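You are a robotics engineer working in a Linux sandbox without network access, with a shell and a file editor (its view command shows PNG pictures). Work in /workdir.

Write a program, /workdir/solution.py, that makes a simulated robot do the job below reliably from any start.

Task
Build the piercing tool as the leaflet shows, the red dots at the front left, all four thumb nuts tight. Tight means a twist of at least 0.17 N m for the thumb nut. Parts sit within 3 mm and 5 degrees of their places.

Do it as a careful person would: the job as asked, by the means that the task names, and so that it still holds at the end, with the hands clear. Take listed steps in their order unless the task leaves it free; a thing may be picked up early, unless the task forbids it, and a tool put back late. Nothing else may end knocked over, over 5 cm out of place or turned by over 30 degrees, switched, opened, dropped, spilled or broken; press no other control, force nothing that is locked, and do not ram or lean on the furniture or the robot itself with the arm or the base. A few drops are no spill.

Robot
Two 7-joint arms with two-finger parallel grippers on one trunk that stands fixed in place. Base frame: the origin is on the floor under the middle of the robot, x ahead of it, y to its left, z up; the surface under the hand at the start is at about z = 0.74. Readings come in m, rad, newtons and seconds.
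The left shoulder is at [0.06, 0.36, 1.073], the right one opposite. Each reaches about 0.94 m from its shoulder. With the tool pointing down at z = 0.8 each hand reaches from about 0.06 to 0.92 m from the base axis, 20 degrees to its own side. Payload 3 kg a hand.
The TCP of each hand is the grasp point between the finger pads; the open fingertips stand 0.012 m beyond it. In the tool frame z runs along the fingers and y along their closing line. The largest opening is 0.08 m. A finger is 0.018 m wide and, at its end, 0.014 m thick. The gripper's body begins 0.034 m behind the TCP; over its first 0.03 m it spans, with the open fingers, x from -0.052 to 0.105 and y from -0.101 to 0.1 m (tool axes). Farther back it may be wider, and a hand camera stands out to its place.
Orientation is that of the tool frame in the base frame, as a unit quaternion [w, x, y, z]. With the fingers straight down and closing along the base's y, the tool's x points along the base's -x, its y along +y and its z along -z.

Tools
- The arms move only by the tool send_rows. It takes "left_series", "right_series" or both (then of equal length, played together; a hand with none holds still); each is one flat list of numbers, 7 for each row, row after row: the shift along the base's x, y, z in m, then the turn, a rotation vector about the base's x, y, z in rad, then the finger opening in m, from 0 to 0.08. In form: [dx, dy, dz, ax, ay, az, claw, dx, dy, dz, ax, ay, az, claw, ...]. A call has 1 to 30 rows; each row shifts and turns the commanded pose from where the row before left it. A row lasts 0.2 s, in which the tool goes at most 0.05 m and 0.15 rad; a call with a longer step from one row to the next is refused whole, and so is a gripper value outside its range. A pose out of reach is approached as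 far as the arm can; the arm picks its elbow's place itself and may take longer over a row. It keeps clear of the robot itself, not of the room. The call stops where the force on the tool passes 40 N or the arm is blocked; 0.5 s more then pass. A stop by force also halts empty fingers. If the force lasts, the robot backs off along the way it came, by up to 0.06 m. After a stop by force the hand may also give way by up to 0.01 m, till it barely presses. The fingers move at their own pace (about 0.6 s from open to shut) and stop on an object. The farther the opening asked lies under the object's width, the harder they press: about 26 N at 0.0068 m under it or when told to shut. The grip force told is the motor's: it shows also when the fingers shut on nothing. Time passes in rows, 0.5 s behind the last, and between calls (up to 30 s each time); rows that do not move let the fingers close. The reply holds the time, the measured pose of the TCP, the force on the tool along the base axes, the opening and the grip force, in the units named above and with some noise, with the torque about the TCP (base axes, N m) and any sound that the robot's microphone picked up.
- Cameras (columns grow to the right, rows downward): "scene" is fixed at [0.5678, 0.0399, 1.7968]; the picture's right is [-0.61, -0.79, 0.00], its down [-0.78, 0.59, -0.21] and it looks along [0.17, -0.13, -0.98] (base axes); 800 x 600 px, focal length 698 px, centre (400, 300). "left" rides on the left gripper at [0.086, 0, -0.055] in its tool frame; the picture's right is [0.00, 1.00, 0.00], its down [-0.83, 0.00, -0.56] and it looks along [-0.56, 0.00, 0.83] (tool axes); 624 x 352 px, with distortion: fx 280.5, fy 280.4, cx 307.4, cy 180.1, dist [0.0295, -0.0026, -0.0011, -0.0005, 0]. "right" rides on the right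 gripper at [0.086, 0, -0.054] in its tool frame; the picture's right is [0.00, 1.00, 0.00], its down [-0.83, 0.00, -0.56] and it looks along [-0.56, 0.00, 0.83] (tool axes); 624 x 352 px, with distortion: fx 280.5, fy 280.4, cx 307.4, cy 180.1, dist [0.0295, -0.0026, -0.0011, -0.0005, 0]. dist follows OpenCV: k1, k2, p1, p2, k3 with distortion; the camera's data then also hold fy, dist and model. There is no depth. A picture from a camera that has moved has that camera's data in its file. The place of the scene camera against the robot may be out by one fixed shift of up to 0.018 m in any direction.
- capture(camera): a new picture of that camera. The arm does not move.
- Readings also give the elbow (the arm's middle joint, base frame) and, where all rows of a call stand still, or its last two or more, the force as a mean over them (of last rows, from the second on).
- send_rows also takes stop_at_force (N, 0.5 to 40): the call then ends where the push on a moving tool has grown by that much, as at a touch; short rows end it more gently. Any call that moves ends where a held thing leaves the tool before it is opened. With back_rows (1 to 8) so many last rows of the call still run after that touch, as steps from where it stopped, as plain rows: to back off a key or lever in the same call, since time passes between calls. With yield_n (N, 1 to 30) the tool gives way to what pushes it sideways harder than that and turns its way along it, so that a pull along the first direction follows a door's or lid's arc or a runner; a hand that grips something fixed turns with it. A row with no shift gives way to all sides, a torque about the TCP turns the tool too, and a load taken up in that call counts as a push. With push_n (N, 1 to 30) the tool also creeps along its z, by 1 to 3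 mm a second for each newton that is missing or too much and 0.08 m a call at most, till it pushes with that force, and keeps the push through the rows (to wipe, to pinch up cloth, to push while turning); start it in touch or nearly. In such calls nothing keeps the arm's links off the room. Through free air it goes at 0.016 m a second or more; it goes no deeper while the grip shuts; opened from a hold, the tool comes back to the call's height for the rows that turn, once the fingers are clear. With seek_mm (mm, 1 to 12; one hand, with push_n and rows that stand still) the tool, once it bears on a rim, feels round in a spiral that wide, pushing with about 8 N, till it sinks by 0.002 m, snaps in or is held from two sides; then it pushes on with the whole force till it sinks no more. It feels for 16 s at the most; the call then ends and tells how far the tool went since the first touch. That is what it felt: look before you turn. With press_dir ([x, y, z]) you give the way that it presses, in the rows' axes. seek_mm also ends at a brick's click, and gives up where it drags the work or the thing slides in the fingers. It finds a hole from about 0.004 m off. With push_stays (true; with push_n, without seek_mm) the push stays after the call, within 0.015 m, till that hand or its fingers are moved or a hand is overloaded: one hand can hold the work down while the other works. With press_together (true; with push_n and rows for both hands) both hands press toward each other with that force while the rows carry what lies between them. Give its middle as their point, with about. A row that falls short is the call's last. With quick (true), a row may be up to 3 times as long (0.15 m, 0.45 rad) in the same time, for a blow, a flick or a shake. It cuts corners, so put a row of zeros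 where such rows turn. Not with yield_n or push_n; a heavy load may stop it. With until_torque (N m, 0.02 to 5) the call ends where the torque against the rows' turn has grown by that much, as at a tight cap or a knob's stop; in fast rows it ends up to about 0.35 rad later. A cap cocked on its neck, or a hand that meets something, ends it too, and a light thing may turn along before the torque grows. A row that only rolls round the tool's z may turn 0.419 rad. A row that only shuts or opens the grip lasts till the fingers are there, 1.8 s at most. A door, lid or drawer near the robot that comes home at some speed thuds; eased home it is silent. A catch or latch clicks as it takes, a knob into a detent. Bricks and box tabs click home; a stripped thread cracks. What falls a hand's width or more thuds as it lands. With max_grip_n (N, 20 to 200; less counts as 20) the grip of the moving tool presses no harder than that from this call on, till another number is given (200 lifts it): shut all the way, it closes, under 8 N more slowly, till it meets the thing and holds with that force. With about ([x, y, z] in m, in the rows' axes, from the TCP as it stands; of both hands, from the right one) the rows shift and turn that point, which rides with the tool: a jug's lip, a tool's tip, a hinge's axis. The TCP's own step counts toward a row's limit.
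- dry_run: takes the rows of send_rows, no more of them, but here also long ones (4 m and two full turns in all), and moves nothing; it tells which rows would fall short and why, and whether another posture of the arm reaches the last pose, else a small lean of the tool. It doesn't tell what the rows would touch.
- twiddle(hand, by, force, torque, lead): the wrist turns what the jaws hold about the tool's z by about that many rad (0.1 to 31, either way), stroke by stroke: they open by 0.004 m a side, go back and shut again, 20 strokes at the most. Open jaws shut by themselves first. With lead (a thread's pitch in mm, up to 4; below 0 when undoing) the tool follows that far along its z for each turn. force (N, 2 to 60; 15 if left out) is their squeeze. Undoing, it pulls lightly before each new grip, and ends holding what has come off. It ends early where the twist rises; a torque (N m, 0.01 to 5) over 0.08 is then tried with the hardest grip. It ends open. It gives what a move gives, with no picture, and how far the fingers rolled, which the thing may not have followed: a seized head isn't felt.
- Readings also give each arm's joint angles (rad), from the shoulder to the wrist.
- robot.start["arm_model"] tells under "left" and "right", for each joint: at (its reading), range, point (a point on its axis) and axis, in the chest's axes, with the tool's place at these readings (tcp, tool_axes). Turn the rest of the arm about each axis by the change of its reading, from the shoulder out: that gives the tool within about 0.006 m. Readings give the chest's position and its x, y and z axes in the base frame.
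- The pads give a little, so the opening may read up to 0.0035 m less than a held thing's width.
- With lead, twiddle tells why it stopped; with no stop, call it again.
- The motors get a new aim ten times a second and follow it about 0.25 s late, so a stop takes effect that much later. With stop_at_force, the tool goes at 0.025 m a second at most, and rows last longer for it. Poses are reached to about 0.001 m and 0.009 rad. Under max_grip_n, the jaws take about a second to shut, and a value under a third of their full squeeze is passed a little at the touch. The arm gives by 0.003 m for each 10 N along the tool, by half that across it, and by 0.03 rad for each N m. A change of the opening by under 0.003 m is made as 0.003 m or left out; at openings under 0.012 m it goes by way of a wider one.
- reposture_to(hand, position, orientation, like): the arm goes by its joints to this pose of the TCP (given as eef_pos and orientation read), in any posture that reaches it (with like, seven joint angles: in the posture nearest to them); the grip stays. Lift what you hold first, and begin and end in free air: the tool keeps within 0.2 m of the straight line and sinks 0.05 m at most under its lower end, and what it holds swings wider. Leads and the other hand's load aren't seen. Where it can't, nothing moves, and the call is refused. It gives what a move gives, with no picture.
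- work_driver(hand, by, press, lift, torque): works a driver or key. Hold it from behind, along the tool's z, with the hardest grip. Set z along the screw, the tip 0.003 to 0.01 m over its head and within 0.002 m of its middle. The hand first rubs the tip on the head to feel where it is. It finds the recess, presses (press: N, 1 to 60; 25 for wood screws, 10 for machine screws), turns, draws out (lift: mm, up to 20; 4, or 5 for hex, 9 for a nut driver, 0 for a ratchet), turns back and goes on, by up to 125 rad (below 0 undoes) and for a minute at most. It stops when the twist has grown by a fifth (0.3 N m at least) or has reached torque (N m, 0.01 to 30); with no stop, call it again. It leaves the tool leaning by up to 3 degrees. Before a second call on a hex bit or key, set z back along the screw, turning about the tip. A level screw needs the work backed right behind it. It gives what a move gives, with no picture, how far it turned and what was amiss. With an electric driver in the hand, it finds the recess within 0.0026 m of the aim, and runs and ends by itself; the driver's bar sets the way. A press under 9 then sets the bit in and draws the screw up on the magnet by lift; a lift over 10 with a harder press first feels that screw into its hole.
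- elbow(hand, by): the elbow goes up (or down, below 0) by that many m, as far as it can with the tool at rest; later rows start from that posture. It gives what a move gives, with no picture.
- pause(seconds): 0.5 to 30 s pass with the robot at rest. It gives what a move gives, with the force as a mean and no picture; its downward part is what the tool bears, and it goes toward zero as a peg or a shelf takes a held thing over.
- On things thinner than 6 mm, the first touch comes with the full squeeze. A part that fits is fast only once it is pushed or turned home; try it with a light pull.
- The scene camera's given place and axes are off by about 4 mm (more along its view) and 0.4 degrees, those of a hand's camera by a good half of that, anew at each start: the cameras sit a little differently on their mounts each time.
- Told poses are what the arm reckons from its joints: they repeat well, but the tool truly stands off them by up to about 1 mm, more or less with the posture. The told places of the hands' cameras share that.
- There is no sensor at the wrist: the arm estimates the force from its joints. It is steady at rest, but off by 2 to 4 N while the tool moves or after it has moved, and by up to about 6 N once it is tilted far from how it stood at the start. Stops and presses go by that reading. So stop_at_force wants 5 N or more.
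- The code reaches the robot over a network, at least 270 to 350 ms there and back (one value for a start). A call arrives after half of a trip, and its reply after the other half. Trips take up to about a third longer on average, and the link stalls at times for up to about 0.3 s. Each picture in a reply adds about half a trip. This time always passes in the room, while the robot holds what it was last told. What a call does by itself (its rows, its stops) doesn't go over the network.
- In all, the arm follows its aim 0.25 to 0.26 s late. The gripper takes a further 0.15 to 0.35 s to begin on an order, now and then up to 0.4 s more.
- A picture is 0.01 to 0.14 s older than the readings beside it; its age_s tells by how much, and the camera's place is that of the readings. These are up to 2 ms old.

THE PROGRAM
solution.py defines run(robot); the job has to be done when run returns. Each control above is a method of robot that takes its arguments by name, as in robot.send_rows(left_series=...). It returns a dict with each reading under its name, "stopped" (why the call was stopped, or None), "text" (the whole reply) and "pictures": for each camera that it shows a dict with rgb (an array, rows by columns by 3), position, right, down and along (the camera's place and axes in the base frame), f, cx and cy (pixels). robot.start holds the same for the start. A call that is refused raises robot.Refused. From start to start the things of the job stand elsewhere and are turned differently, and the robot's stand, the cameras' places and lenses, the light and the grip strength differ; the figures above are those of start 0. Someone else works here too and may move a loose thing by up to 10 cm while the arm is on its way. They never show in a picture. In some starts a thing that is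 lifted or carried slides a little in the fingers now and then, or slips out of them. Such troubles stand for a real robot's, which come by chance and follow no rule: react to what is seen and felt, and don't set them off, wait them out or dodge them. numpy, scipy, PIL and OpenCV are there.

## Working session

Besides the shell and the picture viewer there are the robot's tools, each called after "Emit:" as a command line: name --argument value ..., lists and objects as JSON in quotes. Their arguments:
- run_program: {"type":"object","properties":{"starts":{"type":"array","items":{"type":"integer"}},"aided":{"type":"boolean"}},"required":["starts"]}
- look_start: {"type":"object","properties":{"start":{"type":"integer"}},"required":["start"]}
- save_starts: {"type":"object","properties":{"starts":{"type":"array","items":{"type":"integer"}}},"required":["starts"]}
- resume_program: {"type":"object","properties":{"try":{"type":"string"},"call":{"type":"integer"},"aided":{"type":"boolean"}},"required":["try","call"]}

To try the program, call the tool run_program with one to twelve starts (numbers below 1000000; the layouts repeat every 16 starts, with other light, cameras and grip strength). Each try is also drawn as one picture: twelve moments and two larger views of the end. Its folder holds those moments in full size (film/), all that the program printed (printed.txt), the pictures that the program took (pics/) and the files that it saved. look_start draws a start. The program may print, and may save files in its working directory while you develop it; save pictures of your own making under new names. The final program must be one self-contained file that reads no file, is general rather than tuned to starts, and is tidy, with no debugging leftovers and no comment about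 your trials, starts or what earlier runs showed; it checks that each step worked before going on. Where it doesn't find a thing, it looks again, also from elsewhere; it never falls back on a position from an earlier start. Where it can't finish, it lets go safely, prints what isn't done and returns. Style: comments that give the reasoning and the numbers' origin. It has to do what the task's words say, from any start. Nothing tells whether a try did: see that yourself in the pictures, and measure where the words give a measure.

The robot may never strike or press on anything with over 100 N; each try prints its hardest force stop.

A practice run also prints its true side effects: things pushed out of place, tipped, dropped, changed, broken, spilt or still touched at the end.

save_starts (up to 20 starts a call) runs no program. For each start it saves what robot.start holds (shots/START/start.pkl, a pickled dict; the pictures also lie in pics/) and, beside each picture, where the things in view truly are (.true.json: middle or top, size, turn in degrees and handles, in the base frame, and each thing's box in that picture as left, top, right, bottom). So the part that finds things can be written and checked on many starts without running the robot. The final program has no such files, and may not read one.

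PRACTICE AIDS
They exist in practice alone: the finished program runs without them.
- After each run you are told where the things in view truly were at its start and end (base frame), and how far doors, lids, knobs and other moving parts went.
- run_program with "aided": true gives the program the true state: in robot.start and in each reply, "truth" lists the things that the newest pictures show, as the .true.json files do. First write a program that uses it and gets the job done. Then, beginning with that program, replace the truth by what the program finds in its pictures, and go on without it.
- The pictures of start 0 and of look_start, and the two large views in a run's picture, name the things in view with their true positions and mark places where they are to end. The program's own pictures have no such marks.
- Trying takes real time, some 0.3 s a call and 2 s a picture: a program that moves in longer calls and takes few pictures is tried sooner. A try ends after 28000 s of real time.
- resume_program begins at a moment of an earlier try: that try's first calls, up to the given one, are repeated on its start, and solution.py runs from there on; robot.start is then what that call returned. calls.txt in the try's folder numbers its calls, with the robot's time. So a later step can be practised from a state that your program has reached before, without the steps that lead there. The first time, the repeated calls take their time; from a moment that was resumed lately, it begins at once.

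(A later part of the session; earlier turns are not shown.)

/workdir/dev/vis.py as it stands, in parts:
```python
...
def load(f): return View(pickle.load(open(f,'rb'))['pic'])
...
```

```bash
cd /workdir && cat src/60_handling.py src/65_righting.py
```

```text
# ---------------------------------------------------------------- handling

def grip_axes_over(point, yaw, tilt):
    """The tool pose whose lowest fingertip corner is level with a point, the TCP above it."""
    drop = 12 * np.cos(tilt) + 9 * abs(np.sin(tilt))
    return frame(point + UP * drop, tool_axes(yaw, tilt))


# How far above a part's underside the fingertips end. What lies lower has to stay free to go
# into its hole; on a nut and a spring, the palm has to stay above the pillars (112 mm).
TIP_HEIGHT = {DIE_PLATE: 2.5, STRIPPER: 2, HOLDER: 2.5, BACKING: 6, SPACER: 2.5, NUT: 8.3,
              SPRING: 49, **dict.fromkeys(BUTTONS, 12), **dict.fromkeys(PUNCHES, 45.5)}
SLACK = 10.0  # how much wider than a part the fingers open beside it
ALL_ROUND = np.arange(0, 360, 10) * DEG
# Spreads for a fit along the level, closing and upright axes of a grip. The pads centre and square
# a part, and the table set its height. It can slide down, and a plate can also swivel.
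IN_HAND = np.array([1, 0.15, 0.3, 0.005, 0.02, 0.005])
SUNK = np.array([1e-3, 1e-3, 5, 1e-5, 1e-5, 1e-5])
SWIVELLED = np.array([4, 0.15, 4, 0.005, 0.15, 0.005])


class Handler(Bench):
    """Taking parts up and putting them down."""

    ROOM = 22.0  # kept free round a part for a finger, with a margin

    def __init__(self, robot):
        super().__init__(robot)
        self.reserved = []  # where things are to go, so that nothing is put down there

    def arms_for(self, part):
        """The arms, first the one on the side where the part's kind is laid out."""
        on_left = part.shape.round and part.shape is not NUT
        return [self.left, self.right] if on_left else [self.right, self.left]

    def free_spots(self, part, arm, keep_off=()):
        """Places within easy reach and with room for the fingers all round, nearest first."""
        to_parts = floor_plan([other for other in self.parts if other is not part])
        to_area = floor_plan([*self.reserved, *keep_off])
        spots = area_grid(10, TABLE).reshape(-1, 3)
        # An upright hand reaches 800 mm from its shoulder; the table begins at x = 540.
        spots = spots[(norm((spots - arm.shoulder)[:, :2]) < 765)
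                      & (spots[:, 1] > AREA_LOW[1] + 90) & (spots[:, 1] < AREA_HIGH[1] - 90)]
        body = rod(part.shape.height + 10, 0, 0) if part.tumbled else part.shape.solids[0]
        rim, options = outline(body, 0, 8)[0], []
        for spin in [0] if part.shape.round else np.arange(-90, 91, 30) * DEG:
            yaw = heading(part.pose[:3, 0]) + spin
            points = spots[:, None] + carry(flat(0, 0, 0, yaw), rim)
            room = np.minimum(to_parts(points), to_area(points) - 4).min(1)
            cost = norm(spots - part.middle) + 60 * abs(spin) + 8 * (36 - room).clip(0)
            good = (room > self.ROOM + 2) & (points[..., 0].min(1) > 575)
            options += [(c, spot, yaw) for c, spot in zip(cost[good], spots[good])]
        chosen = []
        for _, spot, yaw in sorted(options, key=lambda option: option[0]):
            if all(norm(spot - other[:3, 3]) > 25 for other in chosen):
                chosen.append(flat(*spot, yaw))
                yield chosen[-1]

    def best_hold(self, arm, part, pose, tilt, offset, yaws):
        """The best of the yaws for holding a part that is at a pose, as (merit, tool pose)."""
        shape = part.shape
        point = carry(pose, (offset, 0, TIP_HEIGHT[shape]))
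        best = -np.inf, None
        for yaw in yaws:
            tool = grip_axes_over(point, yaw, tilt)
            spare = min(arm.spare_reach(tool), arm.spare_reach(shifted(tool, 60 * UP)))
            ease = min(spare, 30) / 15 - arm.posture(tool)[2] / 3
            if spare > 7 and ease + 8 > best[0]:
                gap = self.clearance(arm, tool, shape.width + SLACK, ignore=[part])
                if gap > 0.7 and ease + min(gap, 8) > best[0]:
                    best = ease + min(gap, 8), tool
        return best

    def plan(self, arm, part, goal, upright_yaw=None):
        """(merit, tool pose for taking a part, tool pose for putting it at a goal), or None.

        Tilting the hand, or gripping a plate off its middle, adds reach. With upright_yaw the
        hand has to end upright and at that yaw.
        """
        shape, plans = part.shape, []
        tilts = [0, 12, 20, 28, 35] if shape.round else [0, 8, 14, 20]
        holds = [(0, 0)] if shape.round else list(itertools.product((0, 6, 12), (0, np.pi)))
        for tilt in np.array(tilts if upright_yaw is None else [0]) * DEG:
            for offset, end in holds:
                cost = 8 * tilt + 0.15 * offset
                if plans and max(plan[0] for plan in plans) > 20 - cost:
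                    continue
                ends = []
                for pose in (part.pose, goal):
                    yaws = ALL_ROUND if shape.round else [heading(pose[:3, 0]) + end]
                    if pose is goal and upright_yaw is not None:
                        yaws = [upright_yaw]
                    ends.append(self.best_hold(arm, part, pose, tilt, offset * np.cos(end), yaws))
                    if ends[-1][1] is None:
                        break
                else:
                    plans.append((ends[0][0] + ends[1][0] - cost, ends[0][1], ends[1][1]))
        return max(plans, key=lambda plan: plan[0], default=None)

    def over(self, arm, tool, least):
        """The lowest pose over another at which the fingers are free to open and shut."""
        for height in range(least, 130, 5):
            pose = shifted(tool, UP * height)
            if all(self.clearance(arm, pose, opening) > 5 for opening in (80, 55, 30)):
                break
        return pose

    def grasp(self, arm, part, tool):
        """Look at a part from close by, and shut the fingers on it."""
        before, span = part.pose, part.span(tool)
        self.travel(arm, self.over(arm, tool, 50 if part.tumbled else 30), opening=80)
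        self.check(arm, part, roughly=part.tumbled)
        if part.shape.round and np.sin(part.tilt) < 0.1:
            tool = shifted(tool, part.pose[:3, 3] - before[:3, 3])
        else:
            tool = part.pose @ inverse(before) @ tool
        arm.set_fingers(span + SLACK)
        if arm.move(shifted(tool, UP * 25), tool, step=4, stop_at_force=10):
            raise Setback(f"the fingers met something on the way to the {part.name}")
        arm.settle(tool, within=0.7)
        arm.set_fingers(0)
        if not arm.holds(span):
            raise Setback(f"the fingers shut to {arm.width:.0f} mm on the {part.name}")

    def take(self, arm, part, tool):
        self.grasp(arm, part, tool)
        grip = inverse(arm.pose) @ part.pose
        held = carry(grip, UP * (part.shape.height / 2 if part.tumbled else TIP_HEIGHT[part.shape]))
        arm.load, arm.origin = part, part.pose
        arm.grip = shifted(grip, (0, -held[1], 0))  # the pads have centred it
        if arm.rise(15, step=5) or not arm.loaded:
            raise Setback(f"the {part.name} did not come up")

    def measure_grip(self, arm, view):
        """See how the load sits in the fingers."""
        part, far = arm.load, (12, 8, 5, 3, 2, 1.5)
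        part.pose, closing = arm.pose @ arm.grip, arm.pose[:3, 1]
        was_up = part.pose[:3, :3] @ arm.origin[2, :3]
        axes = np.column_stack([np.cross(closing, was_up), closing, was_up])
        if part.shape.round:
            # One view cannot tell a small part's sinking from a shift, so it takes a clear case.
            sunk = Part(part.shape, part.pose)
            fit([sunk], [view], [p for p in self.parts if p is not part], SUNK, reaches=far)
            if sunk.middle[2] < part.middle[2] - 1.5:
                part.pose = sunk.pose
            fit([part], [view], self.parts, IN_HAND, axes, reaches=(4, 3, 2, 1.5))
        else:
            fit([part], [view], self.parts, SWIVELLED, axes, reaches=far)
        if support(part, [view], self.parts)[0] > 0.15:
            arm.grip = inverse(arm.pose) @ part.pose
        if not arm.loaded:
            raise Setback(f"the {part.name} has slipped out")

    @staticmethod
    def tool_for(arm, place, tool):
        """The tool pose, near the given one, that brings the load onto a place."""
        spin = heading((inverse(place) @ tool @ arm.grip)[:3, 0]) if arm.load.shape.round else 0
        return place @ flat(0, 0, 0, spin) @ inverse(arm.grip)

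    def put_down(self, arm, place, tool):
        part = arm.load
        self.travel(arm, shifted(self.tool_for(arm, place, tool), UP * 12))
        self.measure_grip(arm, arm.look())
        tool = self.tool_for(arm, place, tool)
        arm.move(shifted(tool, UP * 5), shifted(tool, UP * -1.5), step=2, stop_at_force=6)
        part.pose = arm.pose @ arm.grip
        part.settle()
        self.release(arm)
        above = grip_axes_over(part.middle, arm.posture(arm.aim)[1], 0)
        self.travel(arm, self.over(arm, above, 40), opening=80)
        self.check(arm, part, roughly=True)

    @staticmethod
    def release(arm):
        arm.set_fingers(arm.width + SLACK)
        arm.load = None
        arm.rise(25)

    def fits(self, arm, part, tool, span):
        """Whether an arm gets to a pose, with room to open the fingers that hold a part."""
        return (min(arm.spare_reach(tool), arm.spare_reach(shifted(tool, 60 * UP))) > 7
                and self.clearance(arm, tool, span + SLACK, [part]) > 1.5)

    def let_go(self, arm):
        """Empty a hand without dropping anything, and lift it clear."""
        arm.aim, part = arm.pose, arm.load
        if part:
            part.pose = arm.pose @ arm.grip
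        if part and arm.loaded:
            arm.rise(max(15, 900 - arm.aim[2, 3]), step=4, stop_at_force=20)
            # It goes down the same way up as it was taken, which is known to clear the table.
            rest = inverse(Part(part.shape, arm.origin).bed) @ arm.origin
            for spot in self.free_spots(part, arm):
                for spin in ALL_ROUND[::3] if part.shape.round else [0]:
                    place = spot @ flat(0, 0, 0, spin) @ rest
                    if self.fits(arm, part, tool := place @ inverse(arm.grip), arm.width):
                        return self.put_down(arm, place, tool)
            raise Setback(f"there is no room to put the {part.name} down")
        if part:
            arm.load = None
            self.note_lost(part)
        arm.set_fingers(arm.width + SLACK)
        arm.rise(max(0, 900 - arm.aim[2, 3]))


# ---------------------------------------------------------------- setting fallen parts up

class Way(NamedTuple):
    """A way to take a fallen part and put it down. The poses refer to the part's bed."""
    taking: np.ndarray  # of the tool
    placing: np.ndarray  # of the tool
    place: np.ndarray  # of the part
    span: float  # between the pads


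def headroom(tool):
    """How far the hand is above z = 0, where its roughly known body counts 2 mm less."""
    fingertips = carry(tool, [(-9, 0, 12), (9, 0, 12)])
    return min(fingertips[:, 2].min(), carry(tool, HAND_CORNERS)[:, 2].min() - 2)


def ways_up(shape, tilt):
    """Ways, best first, to turn a lying part up by swinging the hand about its closing line.

    Close to the table the hand has only some 80 degrees of swing. So a squat part may be let go
    askew, by up to 0.4 of the angle at which it would tip over. An upturned nut takes two swings.
    """
    lying, goal = shape.resting(tilt, 0), 0
    tipping = np.arctan2(2 * shape.solids[-1, 3], shape.height)
    if tilt > 135 * DEG:
        goal, tipping = 90 * DEG, 25 * DEG  # onto the nut's rim, which is 10 mm wide
    places = [(share, shape.resting(goal + share * tipping, 0))
              for share in ([0] if shape in PUNCHES else [0, 0.2, 0.4])]
    axis = carry(lying, np.outer(np.arange(2 * shape.solids[0, 2] - shape.top, shape.top), UP))
    ways = []
    for yaw, lean in itertools.product((0, np.pi), np.arange(12, 55, 4) * DEG):
        options = []
        for x, z in itertools.product(range(-8, 34, 2), (1.5, 3, 6, 10)):
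            taking = grip_axes_over(np.array([x, 0, z]), yaw, lean * np.cos(yaw))
            # So many mm of the body's axis lie between the pads.
            pinched = (abs(carry(inverse(taking), axis) - 3 * UP) < 9).all(1).sum()
            for share, place in places if pinched > 4 else ():
                placing = place @ inverse(lying) @ taking
                if (room := min(headroom(taking), headroom(placing))) > 1.2:
                    steepest = max(lean, np.arccos(-placing[2, 2]))
                    merit = min(pinched, 10) / 2 + min(room, 4) - 4 * share - 6 * steepest
                    options.append((merit, Way(taking, placing, place, shape.width)))
        ways += sorted(options, key=lambda option: -option[0])[:1]
    return [way for _, way in sorted(ways, key=lambda option: -option[0])]


def ways_aside(shape, tilt):
    """Ways to move a lying part as it lies: gripped across, or by its ends beside an obstacle."""
    lying, ways = shape.resting(tilt, 0), []
    body = carry(lying, shape.solids[0, :3])
    holds = [(yaw, (body[0], 0)) for yaw in (0, 180)]
    if abs(np.cos(tilt)) < 0.2:
        holds += [(yaw, (0, y)) for y in (0, -5, 5) for yaw in (90, -90)]
    for lean, (yaw, point) in itertools.product((0, 15, 28, -15), holds):
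        tool = grip_axes_over(np.append(point, max(2, body[2] - 7)), yaw * DEG, lean * DEG)
        ways.append(Way(tool, tool, lying, Part(shape, lying).span(tool)))
    return ways


class Righter(Handler):
    """A round part that slips out of the fingers mostly falls over."""

    def takings(self, part, bed, ways):
        """(arm, way, bed) for each of the ways that is open while a part lies on a bed.

        The bed may be turned round, since either end of a plain sleeve will do for its top.
        """
        upturned, two_ended = part.tilt > 135 * DEG, len(part.shape.solids) == 1
        spins = ALL_ROUND[::3] if upturned else (0, np.pi) if two_ended else (0,)
        for arm, way, spin in itertools.product(self.arms_for(part), ways, spins):
            if self.fits(arm, part, bed @ flat(0, 0, 0, spin) @ way.taking, way.span):
                yield arm, way, bed @ flat(0, 0, 0, spin)

    def new_beds(self, part, arm, keep_off):
        """Free beds, first those across the arm: the wrist bends most freely to the side."""
        for spot in itertools.islice(self.free_spots(part, arm, keep_off), 40):
            bearing = heading(spot[:3, 3] - arm.shoulder)
            for angle in (105, -105, 80, -80, 130, -130, 55, -55, 155, -155):
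                yield flat(*spot[:3, 3], bearing + angle * DEG)

    def move_fallen(self, part, ways, keep_off, suits=lambda bed: True):
        """Take a fallen part in one of the ways to a bed that suits; False if that cannot be."""
        for arm, way, old in self.takings(part, part.bed, ways):
            if not arm.can_work_at(old @ way.taking):
                continue
            beds = (bed for bed in self.new_beds(part, arm, keep_off)
                    if self.fits(arm, part, bed @ way.placing, way.span) and suits(bed))
            for new in itertools.islice(beds, 6):
                if arm.can_work_at(old @ way.taking, new @ way.placing):
                    part.pose = old @ part.shape.resting(part.tilt, 0)
                    self.take(arm, part, old @ way.taking)
                    self.put_down(arm, new @ way.place, new @ way.placing)
                    self.park(arm)
                    arm.relax()
                    return True
        return False

    def set_up(self, part, keep_off):
        """Turn a fallen part up, or else lay it where there is room for that."""
        up = ways_up(part.shape, part.tilt)
        return self.move_fallen(part, up, keep_off) or self.move_fallen(
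            part, ways_aside(part.shape, part.tilt), keep_off,
            suits=lambda bed: any(self.takings(part, bed, up[:3])))
```

```bash
cd /workdir && cat src/70_arranging.py src/80_assembling.py
```

```text
# ---------------------------------------------------------------- bringing things within reach

def pillar_feet(pose):
    return carry(pose, [(x, 0, 0) for x in PILLARS])


def ghosts(shape, poses):
    return [Part(shape, pose) for pose in poses]


def slide(pose, by):
    """The poses that a thing passes when it is pulled straight along the table."""
    return [shifted(pose, by * share) for share in np.linspace(0, 1, int(norm(by) / 10) + 2)]


def trail(pose, pillar, by):
    """The poses that the bolster passes when one pillar is pulled. Friction makes it swing
    about a point 165 mm from that pillar (as measured), and that point trails behind."""
    x = PILLARS[pillar]
    foot, pivot = carry(pose, [(x, 0, 0), (x - 165 * np.sign(x), 0, 0)])
    poses = []
    for at in np.linspace(foot, foot + by, 10):
        outward = unit(at - pivot)
        pivot = at - 165 * outward
        poses.append(flat(*at - abs(x) * outward, heading(x * outward)))
    return poses


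def walk(pose, site):
    """The poses that the bolster passes when its pillars are pulled to a site by turns."""
    poses = [pose]
    for pillar in (0, 1, 0):
        poses += trail(poses[-1], pillar, (pillar_feet(site) - pillar_feet(poses[-1]))[pillar])
    return poses


class Arranger(Righter):
    """The bolster starts beyond the left hand's reach, and the die plate and the punches beyond
    the reach of an upright hand. They are drawn nearer, after their way has been cleared."""

    def __init__(self, robot):
        super().__init__(robot)
        self.site = None
        self.stand_drawn = False

    def movable(self):
        return [part for part in self.parts
                if part is not self.bolster and part.shape not in (STAND, *PUNCHES)]

    def in_the_way(self, area, parts):
        distance = floor_plan(area)
        return [part for part in parts if distance(part.skin[::3]).min() < self.ROOM]

    def set_aside(self, part, keep_off=()):
        """Move a part to a free spot; False if no hand can."""
        if part.tumbled:
            return self.set_up(part, keep_off)
        for spot in itertools.islice(self.free_spots(part, self.arms_for(part)[0], keep_off), 12):
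            for arm in self.arms_for(part):
                if plan := self.plan(arm, part, spot):
                    self.take(arm, part, plan[1])
                    self.put_down(arm, spot, plan[2])
                    return True
        return False

    def free(self, part, keep_off=()):
        """Get a part to a free spot, if need be after drawing it nearer or moving a neighbour."""
        neighbours = [other for other in self.movable() if other is not part]
        neighbours.sort(key=lambda other: floor_plan([part])(other.skin).min())
        if not part.shape.round and norm((part.middle - self.right.shoulder)[:2]) > 785:
            self.bring_plate(part)
        elif not (self.set_aside(part, keep_off) or any(
                self.set_aside(other, [*keep_off, Part(other.shape, other.pose)])
                for other in neighbours[:3])):
            raise Setback(f"no hand can get at the {part.name}")

    def clear(self, area, but=None):
        for _ in self.parts:
            blocking = self.in_the_way(area, [part for part in self.movable() if part is not but])
            if not blocking:
                return
            self.free(max(blocking, key=lambda part: part.shape.height), area)
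        raise Setback("the way cannot be cleared")

    def stand_pull(self):
        """How far to draw the stand: till its punches are 850 mm from the shoulder, which takes
        a tilt of 20 degrees, but well short of the 5 cm that it may end out of place."""
        farthest = max((norm((punch.middle - self.left.shoulder)[:2])
                        for punch in self.loose(*PUNCHES)), default=0)
        if self.stand_drawn or farthest < 864:
            return np.zeros(3)
        way = (self.left.shoulder - self.needed(STAND)[0].middle) * (1, 1, 0)
        return unit(way) * min(farthest - 850, 38)

    def stand_way(self):
        return ghosts(STAND, slide(self.needed(STAND)[0].pose, self.stand_pull()))

    def handy(self, site, spare):
        """Whether both hands, held upright, get over both studs with so many mm to spare."""
        return all(arm.spare_reach(frame(stud, tool_axes(0))) > spare
                   for stud in carry(site, [(x, 0, 50) for x in STUDS])
                   for arm in (self.left, self.right))

    def choose_site(self):
        """A place for the bolster where both hands get over both studs, with little in the way."""
        pose, to_stand, options = self.bolster.pose, floor_plan(self.stand_way()), []
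        for x, y in itertools.product(range(660, 741, 10), range(-40, 41, 10)):
            site = flat(x, y, TABLE, -np.pi / 2)
            if self.handy(site, 18):
                blocking = self.in_the_way(ghosts(BOLSTER, walk(pose, site)), self.movable())
                crowding = max(0, 45 - to_stand(Part(BOLSTER, site).skin).min())
                cost = sum(1 if part.shape.round else 3 for part in blocking) + crowding / 10
                options.append((cost + norm(site[:3, 3] - pose[:3, 3]) / 200, site))
        return min(options, key=lambda option: option[0])[1]

    def pillar_hold(self, point, by):
        """An arm and a pose for gripping a pillar so that a pad, not friction, pushes it."""
        options = []
        for arm, tilt, side, askew in itertools.product(
                (self.right, self.left), (0, 10, 20, 28, 35), (-90, 90), range(-45, 46, 15)):
            tool = grip_axes_over(point, heading(by) + (side + askew) * DEG, tilt * DEG)
            spare = min(arm.spare_reach(shifted(tool, step)) for step in (0, by, 50 * UP))
            if spare > 7:
                # A nearly stretched arm is stiff, so its force comes with a jolt.
                cost = tilt / 20 + (askew / 20) ** 2 + max(0, 50 - spare) / 20
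                options.append((cost + (norm(arm.aim[:3, 3] - point) > 300) / 2, arm, tool))
        for _, arm, tool in sorted(options, key=lambda option: option[0]):
            if all(self.clearance(arm, shifted(tool, share * by), 36, ignore) > 3
                   for share, ignore in [(0, []), (0.5, [self.bolster]), (1, [self.bolster])]):
                return arm, tool
        raise Setback("no hand can grip the bolster's pillar")

    def pull_pillar(self, pillar, by):
        bolster = self.bolster
        foot = pillar_feet(bolster.pose)[pillar]
        # With the fingertips 72 mm up the palm clears the pillar, and the bolster does not tip.
        arm, tool = self.pillar_hold(foot + 72 * UP, by)
        self.travel(arm, shifted(tool, 45 * UP), opening=80)
        self.check(arm, bolster)
        tool = shifted(tool, pillar_feet(bolster.pose)[pillar] - foot)
        if arm.move(tool, step=5, opening=36, stop_at_force=10):
            raise Setback("the fingers met something on the way to the pillar")
        arm.set_fingers(0)
        # The arm gives 0.55 mm for each newton; it takes 20 N to draw the bolster lengthwise
        # and 13 N to swing one end round.
        lengthwise = abs(unit(by) @ bolster.pose[:3, 0])
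        arm.move(shifted(tool, by + unit(by) * 0.55 * (13 + 7 * lengthwise)), step=3)
        moved = (arm.pose[:3, 3] - tool[:3, 3]) * (1, 1, 0)
        arm.move(shifted(tool, moved), step=5)  # slacken, so that the hand does not spring on
        arm.set_fingers(36)
        arm.rise(45, step=10)
        arm.set_fingers(80)
        bolster.pose = trail(bolster.pose, pillar, moved)[-1]
        self.check(arm, bolster, roughly=True)

    def bring_bolster(self):
        if self.site is None:
            self.site = self.choose_site()
            self.reserved = [Part(BOLSTER, self.site), *self.stand_way()]
        self.clear(ghosts(BOLSTER, walk(self.bolster.pose, self.site)))
        for _ in range(10):
            misses = pillar_feet(self.site) - pillar_feet(self.bolster.pose)
            if norm(misses).max() < (16 if self.handy(self.bolster.pose, 14) else 8):
                return
            pillar = 0 if norm(misses[0]) > min(12, norm(misses[1])) else 1
            self.pull_pillar(pillar, misses[pillar] / np.ceil(norm(misses[pillar]) / 70))
        raise Setback("the bolster does not get to its site")

    def bring_stand(self):
        """Draw the stand by its middle punch, which does not turn it."""
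        arm, stand, by = self.left, self.needed(STAND)[0], self.stand_pull()
        if not by.any():
            return
        self.clear(self.stand_way())
        punch = min(self.loose(*PUNCHES), key=lambda part: norm(part.middle - stand.middle))
        holds = (self.best_hold(arm, punch, punch.pose, tilt * DEG, 0, ALL_ROUND)[1]
                 for tilt in (20, 28, 35, 42))
        tool = next((tool for tool in holds if tool is not None), None)
        if tool is None:
            raise Setback("the punch stand is out of reach")
        self.grasp(arm, punch, tool)
        self.stand_drawn = True
        arm.move(shifted(arm.aim, by), step=3)
        arm.set_fingers(punch.shape.width + SLACK)
        arm.rise(30)
        arm.set_fingers(80)
        before, stand.pose = stand.pose, shifted(stand.pose, by)
        self.check(arm, stand, roughly=True)
        for punch in self.loose(*PUNCHES):
            punch.pose = stand.pose @ inverse(before) @ punch.pose

    def bring_plate(self, plate):
        """Draw a plate that is too far off to be gripped, by pressing the fingertips on it."""
        arm, options = self.right, []
        out = (plate.middle - arm.shoulder) * (1, 1, 0)
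        others = [part for part in self.parts if part is not plate]
        for bearing in np.arange(-6, 7) * DEG:
            by = 772 * along(heading(out) + bearing) - out
            blocking = self.in_the_way(ghosts(plate.shape, slide(plate.pose, by)), others)
            fixed = sum(part not in self.movable() for part in blocking)
            options.append((100 * fixed + len(blocking) + norm(by) / 60, by))
        by = min(options, key=lambda option: option[0])[1]
        self.clear(ghosts(plate.shape, slide(plate.pose, by)), plate)
        point = carry(plate.pose, UP * plate.shape.top)
        for tilt in (10, 20, 28, 35, 40):
            tool = frame(point, tool_axes(heading(out) + np.pi, tilt * DEG)) @ frame((9, 0, -12))
            if arm.spare_reach(shifted(tool, -3 * UP)) > 5:
                break
        self.travel(arm, shifted(tool, 30 * UP), opening=80)
        self.check(arm, plate)
        arm.move(shifted(tool, 6 * UP), step=6, opening=0)
        arm.move(shifted(tool, -5 * UP), step=1, stop_at_force=6)
        # 2 mm beyond the touch make some 4 N, and rubber grips the plate better than the table.
        start = shifted(tool, UP * (arm.pose[2, 3] - tool[2, 3] - 2))
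        arm.move(start)
        arm.move(shifted(start, by), step=3)
        arm.rise(35, opening=80)
        plate.pose = shifted(plate.pose, by)
        self.check(arm, plate, roughly=True)


# ---------------------------------------------------------------- assembling

class Seat(NamedTuple):
    """Where a part belongs, in the bolster's frame."""
    shape: Shape
    x: float
    z: float
    entry: float  # the height of its underside when it first meets its stud, pillar or hole
    rest: float = 0  # how far above its seat it stays until it is pressed or screwed home

    @property
    def name(self):
        side = "" if abs(self.x) < STUDS[1] else "left " if self.x < 0 else "right "
        level = "" if self.shape is not NUT else "lower " if self.z < 100 else "upper "
        return level + side + self.shape.name


# The leaflet's order. Each height is the sum of the parts below; the studs end at 70 and 128 and
# the pillars at 112. A button's fit is tight for the last 7 mm; a thread is 7.5 mm long.
SEATS = [
    Seat(DIE_PLATE, 0, 25, entry=70),
    *[Seat(button, x, 25, entry=39, rest=7) for button, x in zip(BUTTONS, STATIONS)],
    *[Seat(SPACER, x, 39, entry=70) for x in STUDS],
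    Seat(STRIPPER, 0, 51, entry=70),
    *[Seat(NUT, x, 61, entry=70, rest=7.5) for x in STUDS],
    *[Seat(SPRING, x, 25, entry=112) for x in PILLARS],
    Seat(HOLDER, 0, 86, entry=112),
    *[Seat(punch, x, 56, entry=100) for punch, x in zip(PUNCHES, STATIONS)],
    Seat(BACKING, 0, 100, entry=128),
    *[Seat(NUT, x, 119, entry=128, rest=7.5) for x in STUDS],
]
# The hand's told place is up to 1 mm off, so the tool may seem that far off the table.
NEARBY = np.array([5, 5, 0.7, 0.004, 0.004, 0.05])
SEATED = np.array([0.7, 0.7, 3, 0.02, 0.02, 0.01])
# Fingers on a lower nut clear the pillar while they close 33 degrees or more off the tool's axis.
STROKE = 110 * DEG
PITCH = 1.25  # M8
TIGHT = 0.18  # N m; the task asks for 0.17


class Assembler(Arranger):
    """Building the tool up, part by part."""

    def place_of(self, seat):
        return self.bolster.pose @ flat(seat.x, 0, seat.z)

    def stroke_start(self, arm):
        """The yaw at which the hand begins a stroke on a nut."""
        return heading(self.bolster.pose[:3, 0]) + (arm is self.right) * np.pi + STROKE / 2

    def choose(self, seat):
        """An arm, a part for a seat, and the tool poses for taking it and for seating it."""
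        place = shifted(self.place_of(seat), UP * seat.rest)
        for _ in range(7):
            parts = sorted(self.needed(seat.shape), key=lambda part: part.tilt)
            for arm in self.arms_for(parts[0]):
                yaw = self.stroke_start(arm) if seat.shape is NUT else None
                options = [(plan, part) for part in parts
                           if not part.tumbled and (plan := self.plan(arm, part, place, yaw))]
                if options:
                    # What stands nearest to the tool goes first, before that grows taller.
                    (_, taking, seating), part = max(options, key=lambda option: (
                        option[0][0] - norm(option[1].middle - place[:3, 3]) / 20))
                    return arm, part, taking, seating
            self.free(parts[0])
        raise Setback(f"no hand can bring the {seat.name} to its seat")

    def sight_tool(self, view):
        """The tool's pose as one view has it, or None if too little of it shows there."""
        seen = Part(self.bolster.shape, self.bolster.pose)
        others = [part for part in self.parts if part is not self.bolster]
        fit([seen], [view], others, NEARBY, reaches=(5, 3, 2, 1.5))
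        if support(seen, [view], others)[0] < 0.45:
            return None
        self.bolster.pose = flat(*seen.pose[:2, 3], TABLE, heading(seen.pose[:3, 0]))
        return seen.pose

    def aim_load(self, arm, seat, tool):
        """Hold the load over its seat and look at both; returns the tool pose that seats it."""
        for aside in (0, 55):  # a long plate hides what is right under it
            hover = self.bolster.pose @ flat(seat.x, -aside, seat.entry + 7)
            self.travel(arm, self.tool_for(arm, hover, tool))
            view = arm.look()
            self.measure_grip(arm, view)
            if (pose := self.sight_tool(view)) is not None:
                return self.tool_for(arm, pose @ flat(seat.x, 0, seat.z), tool)
        raise Setback("the tool is not where it was")

    @staticmethod
    def lower(arm, seat, tool):
        """Lower the load until it rests; True if that is as deep as it should be."""
        def height():
            return arm.pose[2, 3] - tool[2, 3] - seat.rest

        arm.move(shifted(tool, UP * (seat.entry - seat.z + 5)), step=12)
        arm.settle(shifted(tool, UP * (seat.entry - seat.z + 3)), within=0.6)
        for _ in range(2):
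            arm.move(shifted(tool, UP * (seat.rest - 3)), step=2, stop_at_force=6)
            if height() < 1.2:
                break
            arm.seek()
            tool = shifted(tool, (arm.pose[:3, 3] - tool[:3, 3]) * (1, 1, 0))
            if height() < 2:
                break
        return height() < 2 and arm.loaded

    def seen_height(self, arm, seat, others, expected):
        """How far above its seat a part shows from where the hand is, or None if it does not."""
        place, view = self.place_of(seat), arm.look()
        trial = Part(seat.shape, shifted(place, UP * expected))
        fit([trial], [view], others, SEATED, reaches=(5, 3, 2, 1.5))
        offset = trial.pose[:3, 3] - place[:3, 3]
        if support(trial, [view], others)[0] > 0.3 and norm(offset[:2]) < 2.5:
            return offset[2]
        return None

    def install(self, seat):
        arm, part, taking, tool = self.choose(seat)
        self.take(arm, part, taking)
        for _ in range(3):
            tool = self.aim_load(arm, seat, tool)
            if self.lower(arm, seat, tool):
                break
            arm.move(shifted(tool, UP * (seat.entry - seat.z + 7)), step=3, stop_at_force=15)
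        else:
            raise Setback(f"the {seat.name} does not go onto its seat")
        if seat.shape is NUT:
            arm.rise(-1)  # a push of 2 N starts the thread
            arm.ratchet(STROKE, NUT.width + 7)
        self.release(arm)
        self.parts.remove(part)
        self.seen_height(arm, seat, self.parts, seat.rest)
        self.bolster.shape = self.bolster.shape.joined(seat.shape, seat.x, seat.z)

    def nearest_arm(self, point):
        return min((self.left, self.right), key=lambda arm: norm(arm.aim[:3, 3] - point))

    def press_home(self, seat):
        """Press a button in with the shut fingertips; the grip alone slides at under 20 N."""
        top = carry(self.place_of(seat), UP * seat.shape.height)
        arm = self.nearest_arm(top)
        # Palm and camera come below the pillars' tops; at 30 degrees both pass beside them.
        tool = grip_axes_over(top, self.stroke_start(arm) - STROKE / 2 + 30 * DEG, 0)
        for _ in range(2):
            self.travel(arm, shifted(tool, UP * 15), opening=0)
            arm.settle(shifted(tool, UP * 9), within=0.6)
            # The arm bends outward as it presses, which would jam the button: it gives way by
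            # 0.4 mm for each newton that pushes it aside.
            for _ in range(22):
                stopped = arm.move(shifted(arm.aim, 0.4 * arm.force * (1, 1, 0) - 2 * UP))
                height = arm.pose[2, 3] - tool[2, 3]
                if stopped or arm.force[2] > 30 or (height < 0.8 and arm.force[2] > 22):
                    break
            pressed = stopped or arm.force[2] > 15
            arm.move(frame(arm.pose[:3, 3], tool[:3, :3]), shifted(tool, UP * 20), step=5)
            if pressed and abs(height) < 1.3:
                return
        if not pressed or abs(height) > 2.3:
            raise Setback(f"the {seat.name} stands {height:.1f} mm off its seat")

    def tighten(self, seat):
        """Run a nut down in strokes. Its last ones slip, which gives all the twist that the
        fingers have (some 0.2 N m), and the wrist then has to feel the twist asked for."""
        point = carry(self.place_of(seat), UP * TIP_HEIGHT[NUT])
        arm = self.nearest_arm(point)
        tool = grip_axes_over(point, self.stroke_start(arm), 0)
        self.travel(arm, shifted(tool, UP * 25), opening=NUT.width + SLACK)
        if arm.move(shifted(tool, UP * 6), step=4, stop_at_force=10):
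            raise Setback(f"the fingers met something on the way to the {seat.name}")
        sink = 2 * PITCH * STROKE / (2 * np.pi)  # in a pair of strokes
        for height in np.arange(seat.rest - 2 * sink, -8 * sink, -sink):
            arm.move(shifted(tool, UP * max(height, 0.5)))
            if arm.ratchet(STROKE, NUT.width + 7):
                raise Setback(f"the hand was stopped at the {seat.name}")
            if height < -sink and arm.feels_twist(TIGHT):
                arm.move(shifted(tool, UP * 0.5))
                arm.ratchet(STROKE, NUT.width + 7)
                arm.rise(25)
                self.seen_height(arm, seat, [], 0)
                return
        raise Setback(f"the {seat.name} does not get tight")

    def recover(self):
        for arm in (self.left, self.right):
            self.let_go(arm)
        for arm in (self.left, self.right):
            self.park(arm)
            arm.relax()

    def attempt(self, step, *arguments):
        """Do a step; after a setback, let go, look the table over anew and try again."""
        for again in range(8):
            try:
                if again:
                    self.recover()
                if again or not self.parts:
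                    self.survey()
                return step(*arguments)
            except Setback as setback:
                print(f"setback: {setback}")
        raise Setback("eight attempts have failed")


def run(robot):
    job, to_do = Assembler(robot), list(SEATS)
    try:
        job.attempt(job.bring_bolster)
        job.attempt(job.bring_stand)
        for seat in SEATS:
            job.attempt(job.install, seat)
            if seat.shape in BUTTONS:
                job.attempt(job.press_home, seat)
            if seat.shape is NUT:
                job.attempt(job.tighten, seat)
            to_do.remove(seat)
            print(f"in place: {seat.name}")
    except Setback as setback:
        print(f"{setback}; not done: " + ", ".join(seat.name for seat in to_do))
    try:
        job.recover()
    except Setback as setback:
        print(f"while drawing back: {setback}")
```

```bash
cd /workdir && cat dev/t_common.py dev/build.py dev/ed.py dev/tr.py dev/looks.py dev/mkstate.py dev/cov.py dev/lib.py dev/t_right.py; ls; ls runs 2>/dev/null | tail -30
```

```text
import pickle, time
np.set_printoptions(precision=2,suppress=True,linewidth=200)
DEV=dict(n=0,job=None,t=time.time(),STATE=None)
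SH={s.name:s for s in [BOLSTER,DIE_PLATE,STRIPPER,HOLDER,BACKING,*BUTTONS,*PUNCHES,SPACER,NUT,SPRING,STAND]}
def dev_built(job):
    n=len(job.bolster.shape.solids)-len(BOLSTER.solids); k=0
    while n>0: n-=len(SEATS[k].shape.solids); k+=1
    return k
def dev_shape(k):
    sh=BOLSTER
    for s in SEATS[:k]: sh=sh.joined(s.shape,s.x,s.z)
    return sh
def dev_state(job):
    ix=job.parts.index
    return pickle.dumps(dict(parts=[(p.name,p.pose) for p in job.parts],missing=[(p.name,p.pose) for p in job.missing],built=dev_built(job),site=job.site,drawn=job.stand_drawn,
        arms=[(a.mount.error,ix(a.load) if a.load else None,a.grip,a.opening,a.origin) for a in (job.left,job.right)]))
def dev_load(job,state):
    d=pickle.loads(state)
    job.parts,job.missing=([Part(SH[n],T) for n,T in d[k]] for k in ('parts','missing'))
    job.bolster=[p for p in job.parts+job.missing if p.shape is BOLSTER][0]; job.bolster.shape=dev_shape(d['built'])
    job.site,job.stand_drawn=d['site'],d['drawn']
    if job.site is not None: job.reserved=[Part(BOLSTER,job.site)]
    for a,(m,l,g,o,*lv) in zip((job.left,job.right),d['arms']):
        a.origin=lv[0] if lv and np.shape(lv[0])==(4,4) else np.eye(4); a.start_joints=[0.152,0.031,0.108,2.224,-0.005,0.887,0.262] if a is job.left else [0.248,-0.145,0.094,2.197,0.016,1.091,0.333]; a.mount.error=m; a.load=None if l is None else job.parts[l]; a.grip=g; a.opening=o
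    return d['built']
def dev_install():
    f=open('trace.txt','w')
    def log(*a): print(*a,file=f,flush=True)
    DEV['log']=log
    init=Assembler.__init__
    def init2(self,robot): init(self,robot); DEV['job']=self
    Assembler.__init__=init2
    call=Link.call
    def call2(self,control,**a):
        r=call(self,control,**a); DEV['n']+=1; DEV['last']=r; R=self.readings
        side='left' if ('left_series' in a or a.get('hand')=='left' or a.get('camera')=='left') else 'right'
        opts={k:v for k,v in a.items() if not k.endswith('series') and k not in('camera','hand')}
        rows=np.reshape(a.get(side+'_series',np.zeros(7)),(-1,7))
        extra={k:v for k,v in r.items() if k not in ('text','pictures','taken','time_s','truth') and not k.startswith(('stop','left_','right_','chest','left joints','right joints'))}
        log(DEV['n'],R['time_s'],control,side[0],len(rows),rows[:,:3].sum(0)*1000,round(rows[-1,6]*1000,1),opts or '','->',np.array(R[side+'_eef_pos'])*1000,'F',R[side+'_wrist_force'],'w',round(R[side+'_gripper_width']*1000,1),R[side+'_grip_force'],'J',np.round(R[side+'_joint angles'],1),(r.get('stopped') or '')[:110],extra or '')
        s=r.get('stopped') or ''
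        if s and not any(k in s for k in('as much as was asked','it sank','torque asked','held thing left')): print('STOP',DEV['n'],s[:110])
        return r
    Link.call=call2
    look=Arm.look
    def look2(self):
        v=look(self); r=DEV['last']; v.n=DEV['n']
        pickle.dump(dict(n=DEV['n'],side=self.side,pic=r['pictures'][self.side],truth=r.get('truth'),tool=self.pose,width=self.width,state=dev_state(DEV['job'])),open('look_%04d.pkl'%DEV['n'],'wb'))
        return v
    Arm.look=look2
    def wrap(name):
        fn=getattr(Assembler,name)
        def w(self,*a,**k):
            log('#',name,[getattr(x,'name',None) or getattr(x,'side','') for x in a],'real',round(time.time()-DEV['t']))
            if name in('install','bring_bolster','bring_stand','tighten','press_home'): open('state_%04d.pkl'%DEV['n'],'wb').write(dev_state(self))
            g=a[0].grip if name=='measure_grip' else None
            r=fn(self,*a,**k)
            if name=='measure_grip': log('#   grip change',a[0].grip[:3,3]-g[:3,3],turn_vector(a[0].grip[:3,:3]@g[:3,:3].T)/DEG)
            if name=='seen_height': log('#   seen',r)
            if name=='choose': log('#   chose',r[0].side,r[1].middle,'tilt',round(norm(r[0].posture(r[2])[0])/DEG))
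            return r
        setattr(Assembler,name,w)
    for n in 'survey take put_down measure_grip sight_tool seen_height choose install press_home tighten let_go bring_bolster bring_stand bring_plate pull_pillar free set_up move_fallen'.split(): wrap(n)
    sup=support
    def sup2(part,views,others=()):
        r=sup(part,views,others)
        if len(views)==1: log('#   support',part.name,np.round(r,2),part.pose[:3,3])
        return r
    globals()['support']=sup2
    sinit=Setback.__init__
    def s2(self,*a): sinit(self,*a); log('# SETBACK',*a)
    Setback.__init__=s2
dev_install()
import sys,glob
# usage: build.py [test file ...]  -> solution.py
src=''.join(open(f).read() for f in sorted(glob.glob('/workdir/src/*.py')))
for t in sys.argv[1:]: src+='\n\n'+open(t).read()
open('/workdir/solution.py','w').write(src.rstrip()+'\n')
compile(src,'solution.py','exec')
def sub(fn,a,b):
    fn='/workdir/src/'+fn if not fn.startswith(('/','dev')) else fn
    s=open(fn).read(); assert s.count(a)==1,(fn,a[:60],s.count(a)); open(fn,'w').write(s.replace(a,b))
def between(fn,a,b,new):
    """replace from marker a up to (not including) marker b; b None = end"""
    fn='/workdir/src/'+fn if not fn.startswith(('/','dev')) else fn
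    s=open(fn).read(); assert s.count(a)==1,(fn,a,s.count(a)); i=s.index(a); j=len(s) if b is None else s.index(b,i+1)
    open(fn,'w').write(s[:i]+new+s[j:])
S,V,A,B,H,R,G,M='20_shapes.py 30_vision.py 40_arm.py 50_bench.py 60_handling.py 65_righting.py 70_arranging.py 80_assembling.py'.split()
import sys,re
# tr.py RUN lo hi : trace lines between calls
run,lo,hi=sys.argv[1],int(sys.argv[2]),int(sys.argv[3]); n=0
for l in open(f'/workdir/runs/{run}/trace.txt'):
    m=re.match(r'(\d+) ',l)
    if m: n=int(m.group(1))
    if lo<=n<=hi:
        l=re.sub(r'\s+',' ',l).replace('send_rows ','').replace('[ ','[').replace(' ]',']').replace("'stop_at_force'",'saf')
        if len(sys.argv)<5: l=re.sub(r' J \[[^]]*\]','',l)
        if 'capture' in l: l=' '.join(l.split()[:4])
        print(l[:230])
exec(open('/workdir/dev/lib.py').read())
ims=[]
for a in sys.argv[1:]:
    if '_' in a: run=a; continue
    v=load_look(f'/workdir/runs/{run}/look_%04d.pkl'%int(a))
    im=draw(v,v.parts if os.environ.get('D','0')=='1' else [],sc=float(os.environ.get('SC',1.5)))
    cv2.putText(im,run+' '+a,(5,25),0,0.8,(0,255,255),2); ims.append(im)
sheet(ims)
import sys,pickle
d=f'/workdir/runs/{sys.argv[1]}/'
st=pickle.load(open(d+'look_%04d.pkl'%int(sys.argv[2]),'rb'))['state'] if len(sys.argv)>2 else open(d+'state.pkl','rb').read()
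open('/workdir/dev/t_state.py','w').write('STATE='+repr(st)+'\n')
L=open(d+'calls.txt').read().strip().split('\n'); print('calls',len(L),L[-1])
exec(open('/workdir/dev/lib.py').read())
v0=load_look('/workdir/runs/040_start61/look_0157.pkl'); job=v0.job; pic=v0.d['pic']
cam=inverse(v0.tool)@v0.told
def views(L,shift,spin):
    out=[]
    for arm in (job.right,job.left):
        for x,y,z,yaw,tilt in L[arm.side]:
            axes=tool_axes((yaw+spin)*DEG,tilt*DEG); pose=frame(np.add((x,y,z),shift)-axes@job.CAMERA,axes)
            if arm.spare_reach(pose)>5:
                v=View(pic,Mount(),pose,80); v.told=pose@cam; out.append(v)
            else: print('skip',arm.side,x,y,round(arm.spare_reach(pose)) if np.isfinite(arm.spare_reach(pose)) else 'roll')
    return out
def show(L):
    for shift,spin in [((0,0,0),0),((-20,45,-25),18),((-20,-45,-25),-18)]:
        V=views(L,shift,spin)
        for x in range(930,550,-60):
            P=np.array([(x,y,750.) for y in range(430,-680,-30)]); P2=P+UP*50
            n=sum(v.shows(P)&(norm(P-v.pose[:3,3])<430) for v in V); m=sum(v.shows(P2)&(norm(P-v.pose[:3,3])<430) for v in V)
            print(x,''.join(map(str,n.clip(0,9))),' ',''.join(map(str,m.clip(0,9))))
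        print()
if __name__=='__main__':
    show(job.LOOKOUTS)
import glob,pickle,time,sys,os
exec(''.join(open(f).read() for f in sorted(glob.glob('/workdir/src/*.py'))))
exec(open('/workdir/dev/t_common.py').read().replace('\ndev_install()\n','\n'))
def draw(v,parts,others=None,sc=2,reach=2,crop=None):
    im=cv2.resize((v.image*255).astype(np.uint8)[...,::-1],None,fx=sc,fy=sc,interpolation=cv2.INTER_CUBIC)
    box=[]
    for p in parts:
        pts,tr,n,off,ok=v.match(p,others or parts,reach); ok=ok>GRAIN
        if not len(pts): continue
        uv=v.project(pts); box.append(uv)
        for q,o,k in zip(uv,off,ok):
            cv2.circle(im,tuple(np.round((q+0.5)*sc-0.5).astype(int)),1 if sc>2 else 0,(0,255,0) if k and abs(o)<0.7 else (255,0,255),-1)
    if crop and box:
        b=np.vstack(box); a=np.clip((b.min(0)-crop)*sc,0,None).astype(int); e=((b.max(0)+crop)*sc).astype(int); im=im[a[1]:e[1],a[0]:e[0]]
    return np.ascontiguousarray(im[::-1,::-1])
def sheet(ims,fn='/workdir/v/a.png',W=1900):
    rows=[];cur=[];w=0
    for im in ims:
        im=im[:,:W]
        if w+im.shape[1]>W and cur: rows.append(cur);cur=[];w=0
        cur.append(im);w+=im.shape[1]
    rows.append(cur); out=[]; W=max(sum(i.shape[1] for i in r) for r in rows)
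    for r in rows:
        H=max(i.shape[0] for i in r); o=np.zeros((H,W,3),np.uint8); x=0
        for i in r: o[:i.shape[0],x:x+i.shape[1]]=i; x+=i.shape[1]
        out.append(o)
    cv2.imwrite(fn,np.vstack(out))
class FakeRobot:
    class Refused(Exception): pass
    def __init__(s): s.start=pickle.load(open('/workdir/shots/0/start.pkl','rb'))
def load_look(f,M=None):
    d=pickle.load(open(f,'rb')); job=Assembler(FakeRobot()); dev_load(job,d['state']); arm=getattr(job,d['side'])
    v=View(d['pic'],M[d['side']] if M else arm.mount,d['tool'],d['width']); v.d=d; v.n=d['n']; v.job=job; v.arm=arm; v.parts=job.parts
    q=Rotation.from_matrix(d['tool'][:3,:3]).as_quat()
    arm.link.readings={**arm.link.readings,d['side']+'_eef_pos':d['tool'][:3,3]/1000,d['side']+'_orientation':[q[3],*q[:3]],d['side']+'_gripper_width':d['width']/1000}
    arm.aim=arm.pose
    if arm.load: arm.load.pose=d['tool']@arm.grip
    return v
def load_looks(run,lo=0,hi=10**9,M=None):
    return [load_look(f,M) for f in sorted(glob.glob(f'/workdir/runs/{run}/look_*.pkl')) if lo<=int(f[-8:-4])<=hi]
def run(robot):
    job=Assembler(robot); dev_load(job,STATES[min(STATES,key=lambda t:abs(t-robot.start['time_s']))]); job.reserved=[]
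    def stand_all():
        for _ in range(30):
            lying=[p for p in job.parts if p.tumbled]
            if not lying: return
            p=lying[0]; print('set up',p.name,round(p.tilt/DEG),p.middle.round(),'call',DEV['n'])
            job.free(p); print('  now',round(p.tilt/DEG),p.middle.round())
    job.survey()
    try: job.attempt(stand_all)
    except Setback as e: print(e)
    try: job.recover()
    except Setback as e: print(e)
    open('state.pkl','wb').write(dev_state(job))
dev
pics
runs
shots
solution.py
src
src_bak1
start0
v
025_start0
026_start0
027_start0
028_start0
029_start0
030_start0
031_start0
032_start33
032_start34
032_start35
033_start33
033_start35
033_start36
033_start37
033_start38
033_start39
033_start40
033_start41
033_start42
033_start43
034_start48
034_start50
034_start55
034_start61
035_start48
036_start55
037_start55
038_start55
039_start0
040_start61
```

View /workdir/start0/pics/000_scene.png

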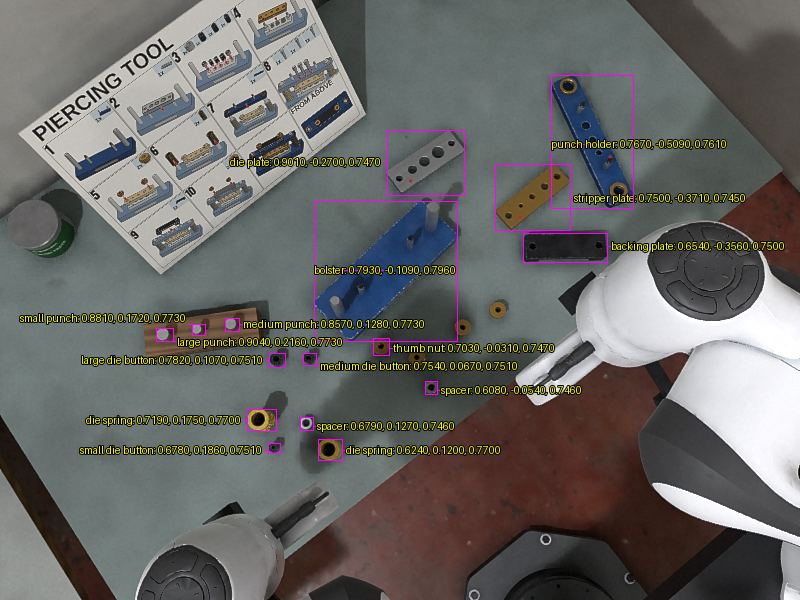

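```bash
cd /workdir && python3 dev/cov.py; cat dev/lay.py; python3 dev/lay.py | tail -30
```

```text
930 1111222233444444443324333443422221110   0011222223323244442112333433221121110
870 1111233444576667677744534555544433110   0111233344445566655633434555543331110
810 1222334455688888787656786665544433321   0221223455568667777445645565543331111
750 2222245556668887888766788666544333311   2222225556668787667666687566543333211
690 1112244456667666686666688656643333311   1111233444666665665566687544542233211
630 1112335556666765666456566455433222211   0111222344445655433323454434433222111
570 1112222444544455443355554554433332111   0000122334432233333344322444433321000

skip left 720 -60 roll
930 0111122222233211434433344333322110000   0001111211222210100122222222211000000
870 1333333444467755554545544444432221000   0122223223323334342434433344321121000
810 2233333555677766455578866554444331110   0233333454565654433355565434422221000
750 1133433445577677667557666444443222110   0133333335554545565554564444432221000
690 2224335555677765456656666444332222100   1224335544466544345554545444332222000
630 2223335555545543556667665444433332100   1212333444434533335554444444333332000
570 1111333444333233444432433334432221100   1111223334333233322111122222221111000

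skip right 700 40 roll
skip left 720 -60 -7
930 0011111122222222211122211333333322111   0000111111110000111111210112232112111
870 0111222223335455542444434654454422222   0001221222334244421223223434434421111
810 1122223334456644555544557665555433333   0111223322444644543334444565443223222
750 0011123334445555545554555545565433332   0000113333444444333354435444553333221
690 0001333334445455665544456667665333331   0000122233343454443444225566664333221
630 0001222234444445544355466677755333321   0000222222233334433323336666633332211
570 0001111122222233333433344555642222211   0000111111122122222333334333121112111

import json,glob,numpy as np,cv2,pickle,sys
sys.path.insert(0,'dev')
from vis import View
ims=[]
for s in range(16):
    st=pickle.load(open(f'shots/{s}/start.pkl','rb'))
    v=View(st['pictures']['scene'])
    im=v.rect([0.80,-0.13],0.75,-np.pi/2,[1.0,0.56],0.002)
    im=im[...,::-1].copy(); cv2.putText(im,str(s),(5,20),0,0.7,(0,0,255),2)
    ims.append(im)
cv2.imwrite('v/lay_all.png',np.vstack([np.hstack(ims[i:i+4]) for i in range(0,16,4)]))
```

```bash
cd /workdir && python3 - <<'E'
import json,glob,numpy as np,collections
D=collections.defaultdict(list)
for f in glob.glob('shots/*/pics/*scene*.true.json'):
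    t=json.load(open(f))
    L=t if isinstance(t,list) else t.get('things',t)
    for o in (L if isinstance(L,list) else L.values()):
        D[o['name']].append(o.get('centre') or o.get('middle'))
for k,v in D.items():
    v=np.array(v)*1000; print(k,len(v),v.min(0).round(),v.max(0).round())
E
python3 dev/lay.py
```

```text
bolster 16 [ 752. -140.  796.] [823. -94. 796.]
die plate 16 [ 865. -364.  747.] [ 930. -211.  747.]
small die button 16 [660.  57. 751.] [815. 209. 751.]
small punch 16 [841.  26. 773.] [927. 180. 773.]
medium die button 16 [651.   8. 751.] [817. 110. 751.]
medium punch 16 [835. -24. 773.] [918. 131. 773.]
large die button 16 [648.   3. 751.] [849. 164. 751.]
large punch 16 [845.  76. 773.] [941. 230. 773.]
spacer 32 [583. -54. 746.] [804. 172. 746.]
stripper plate 16 [ 715. -385.  745.] [ 854. -317.  745.]
die spring 32 [589. 107. 770.] [834. 257. 770.]
punch holder 16 [ 676. -514.  761.] [ 871. -458.  761.]
backing plate 16 [ 594. -363.  750.] [ 713. -307.  750.]
thumb nut 16 [ 594. -166.  747.] [703.  30. 747.]
```

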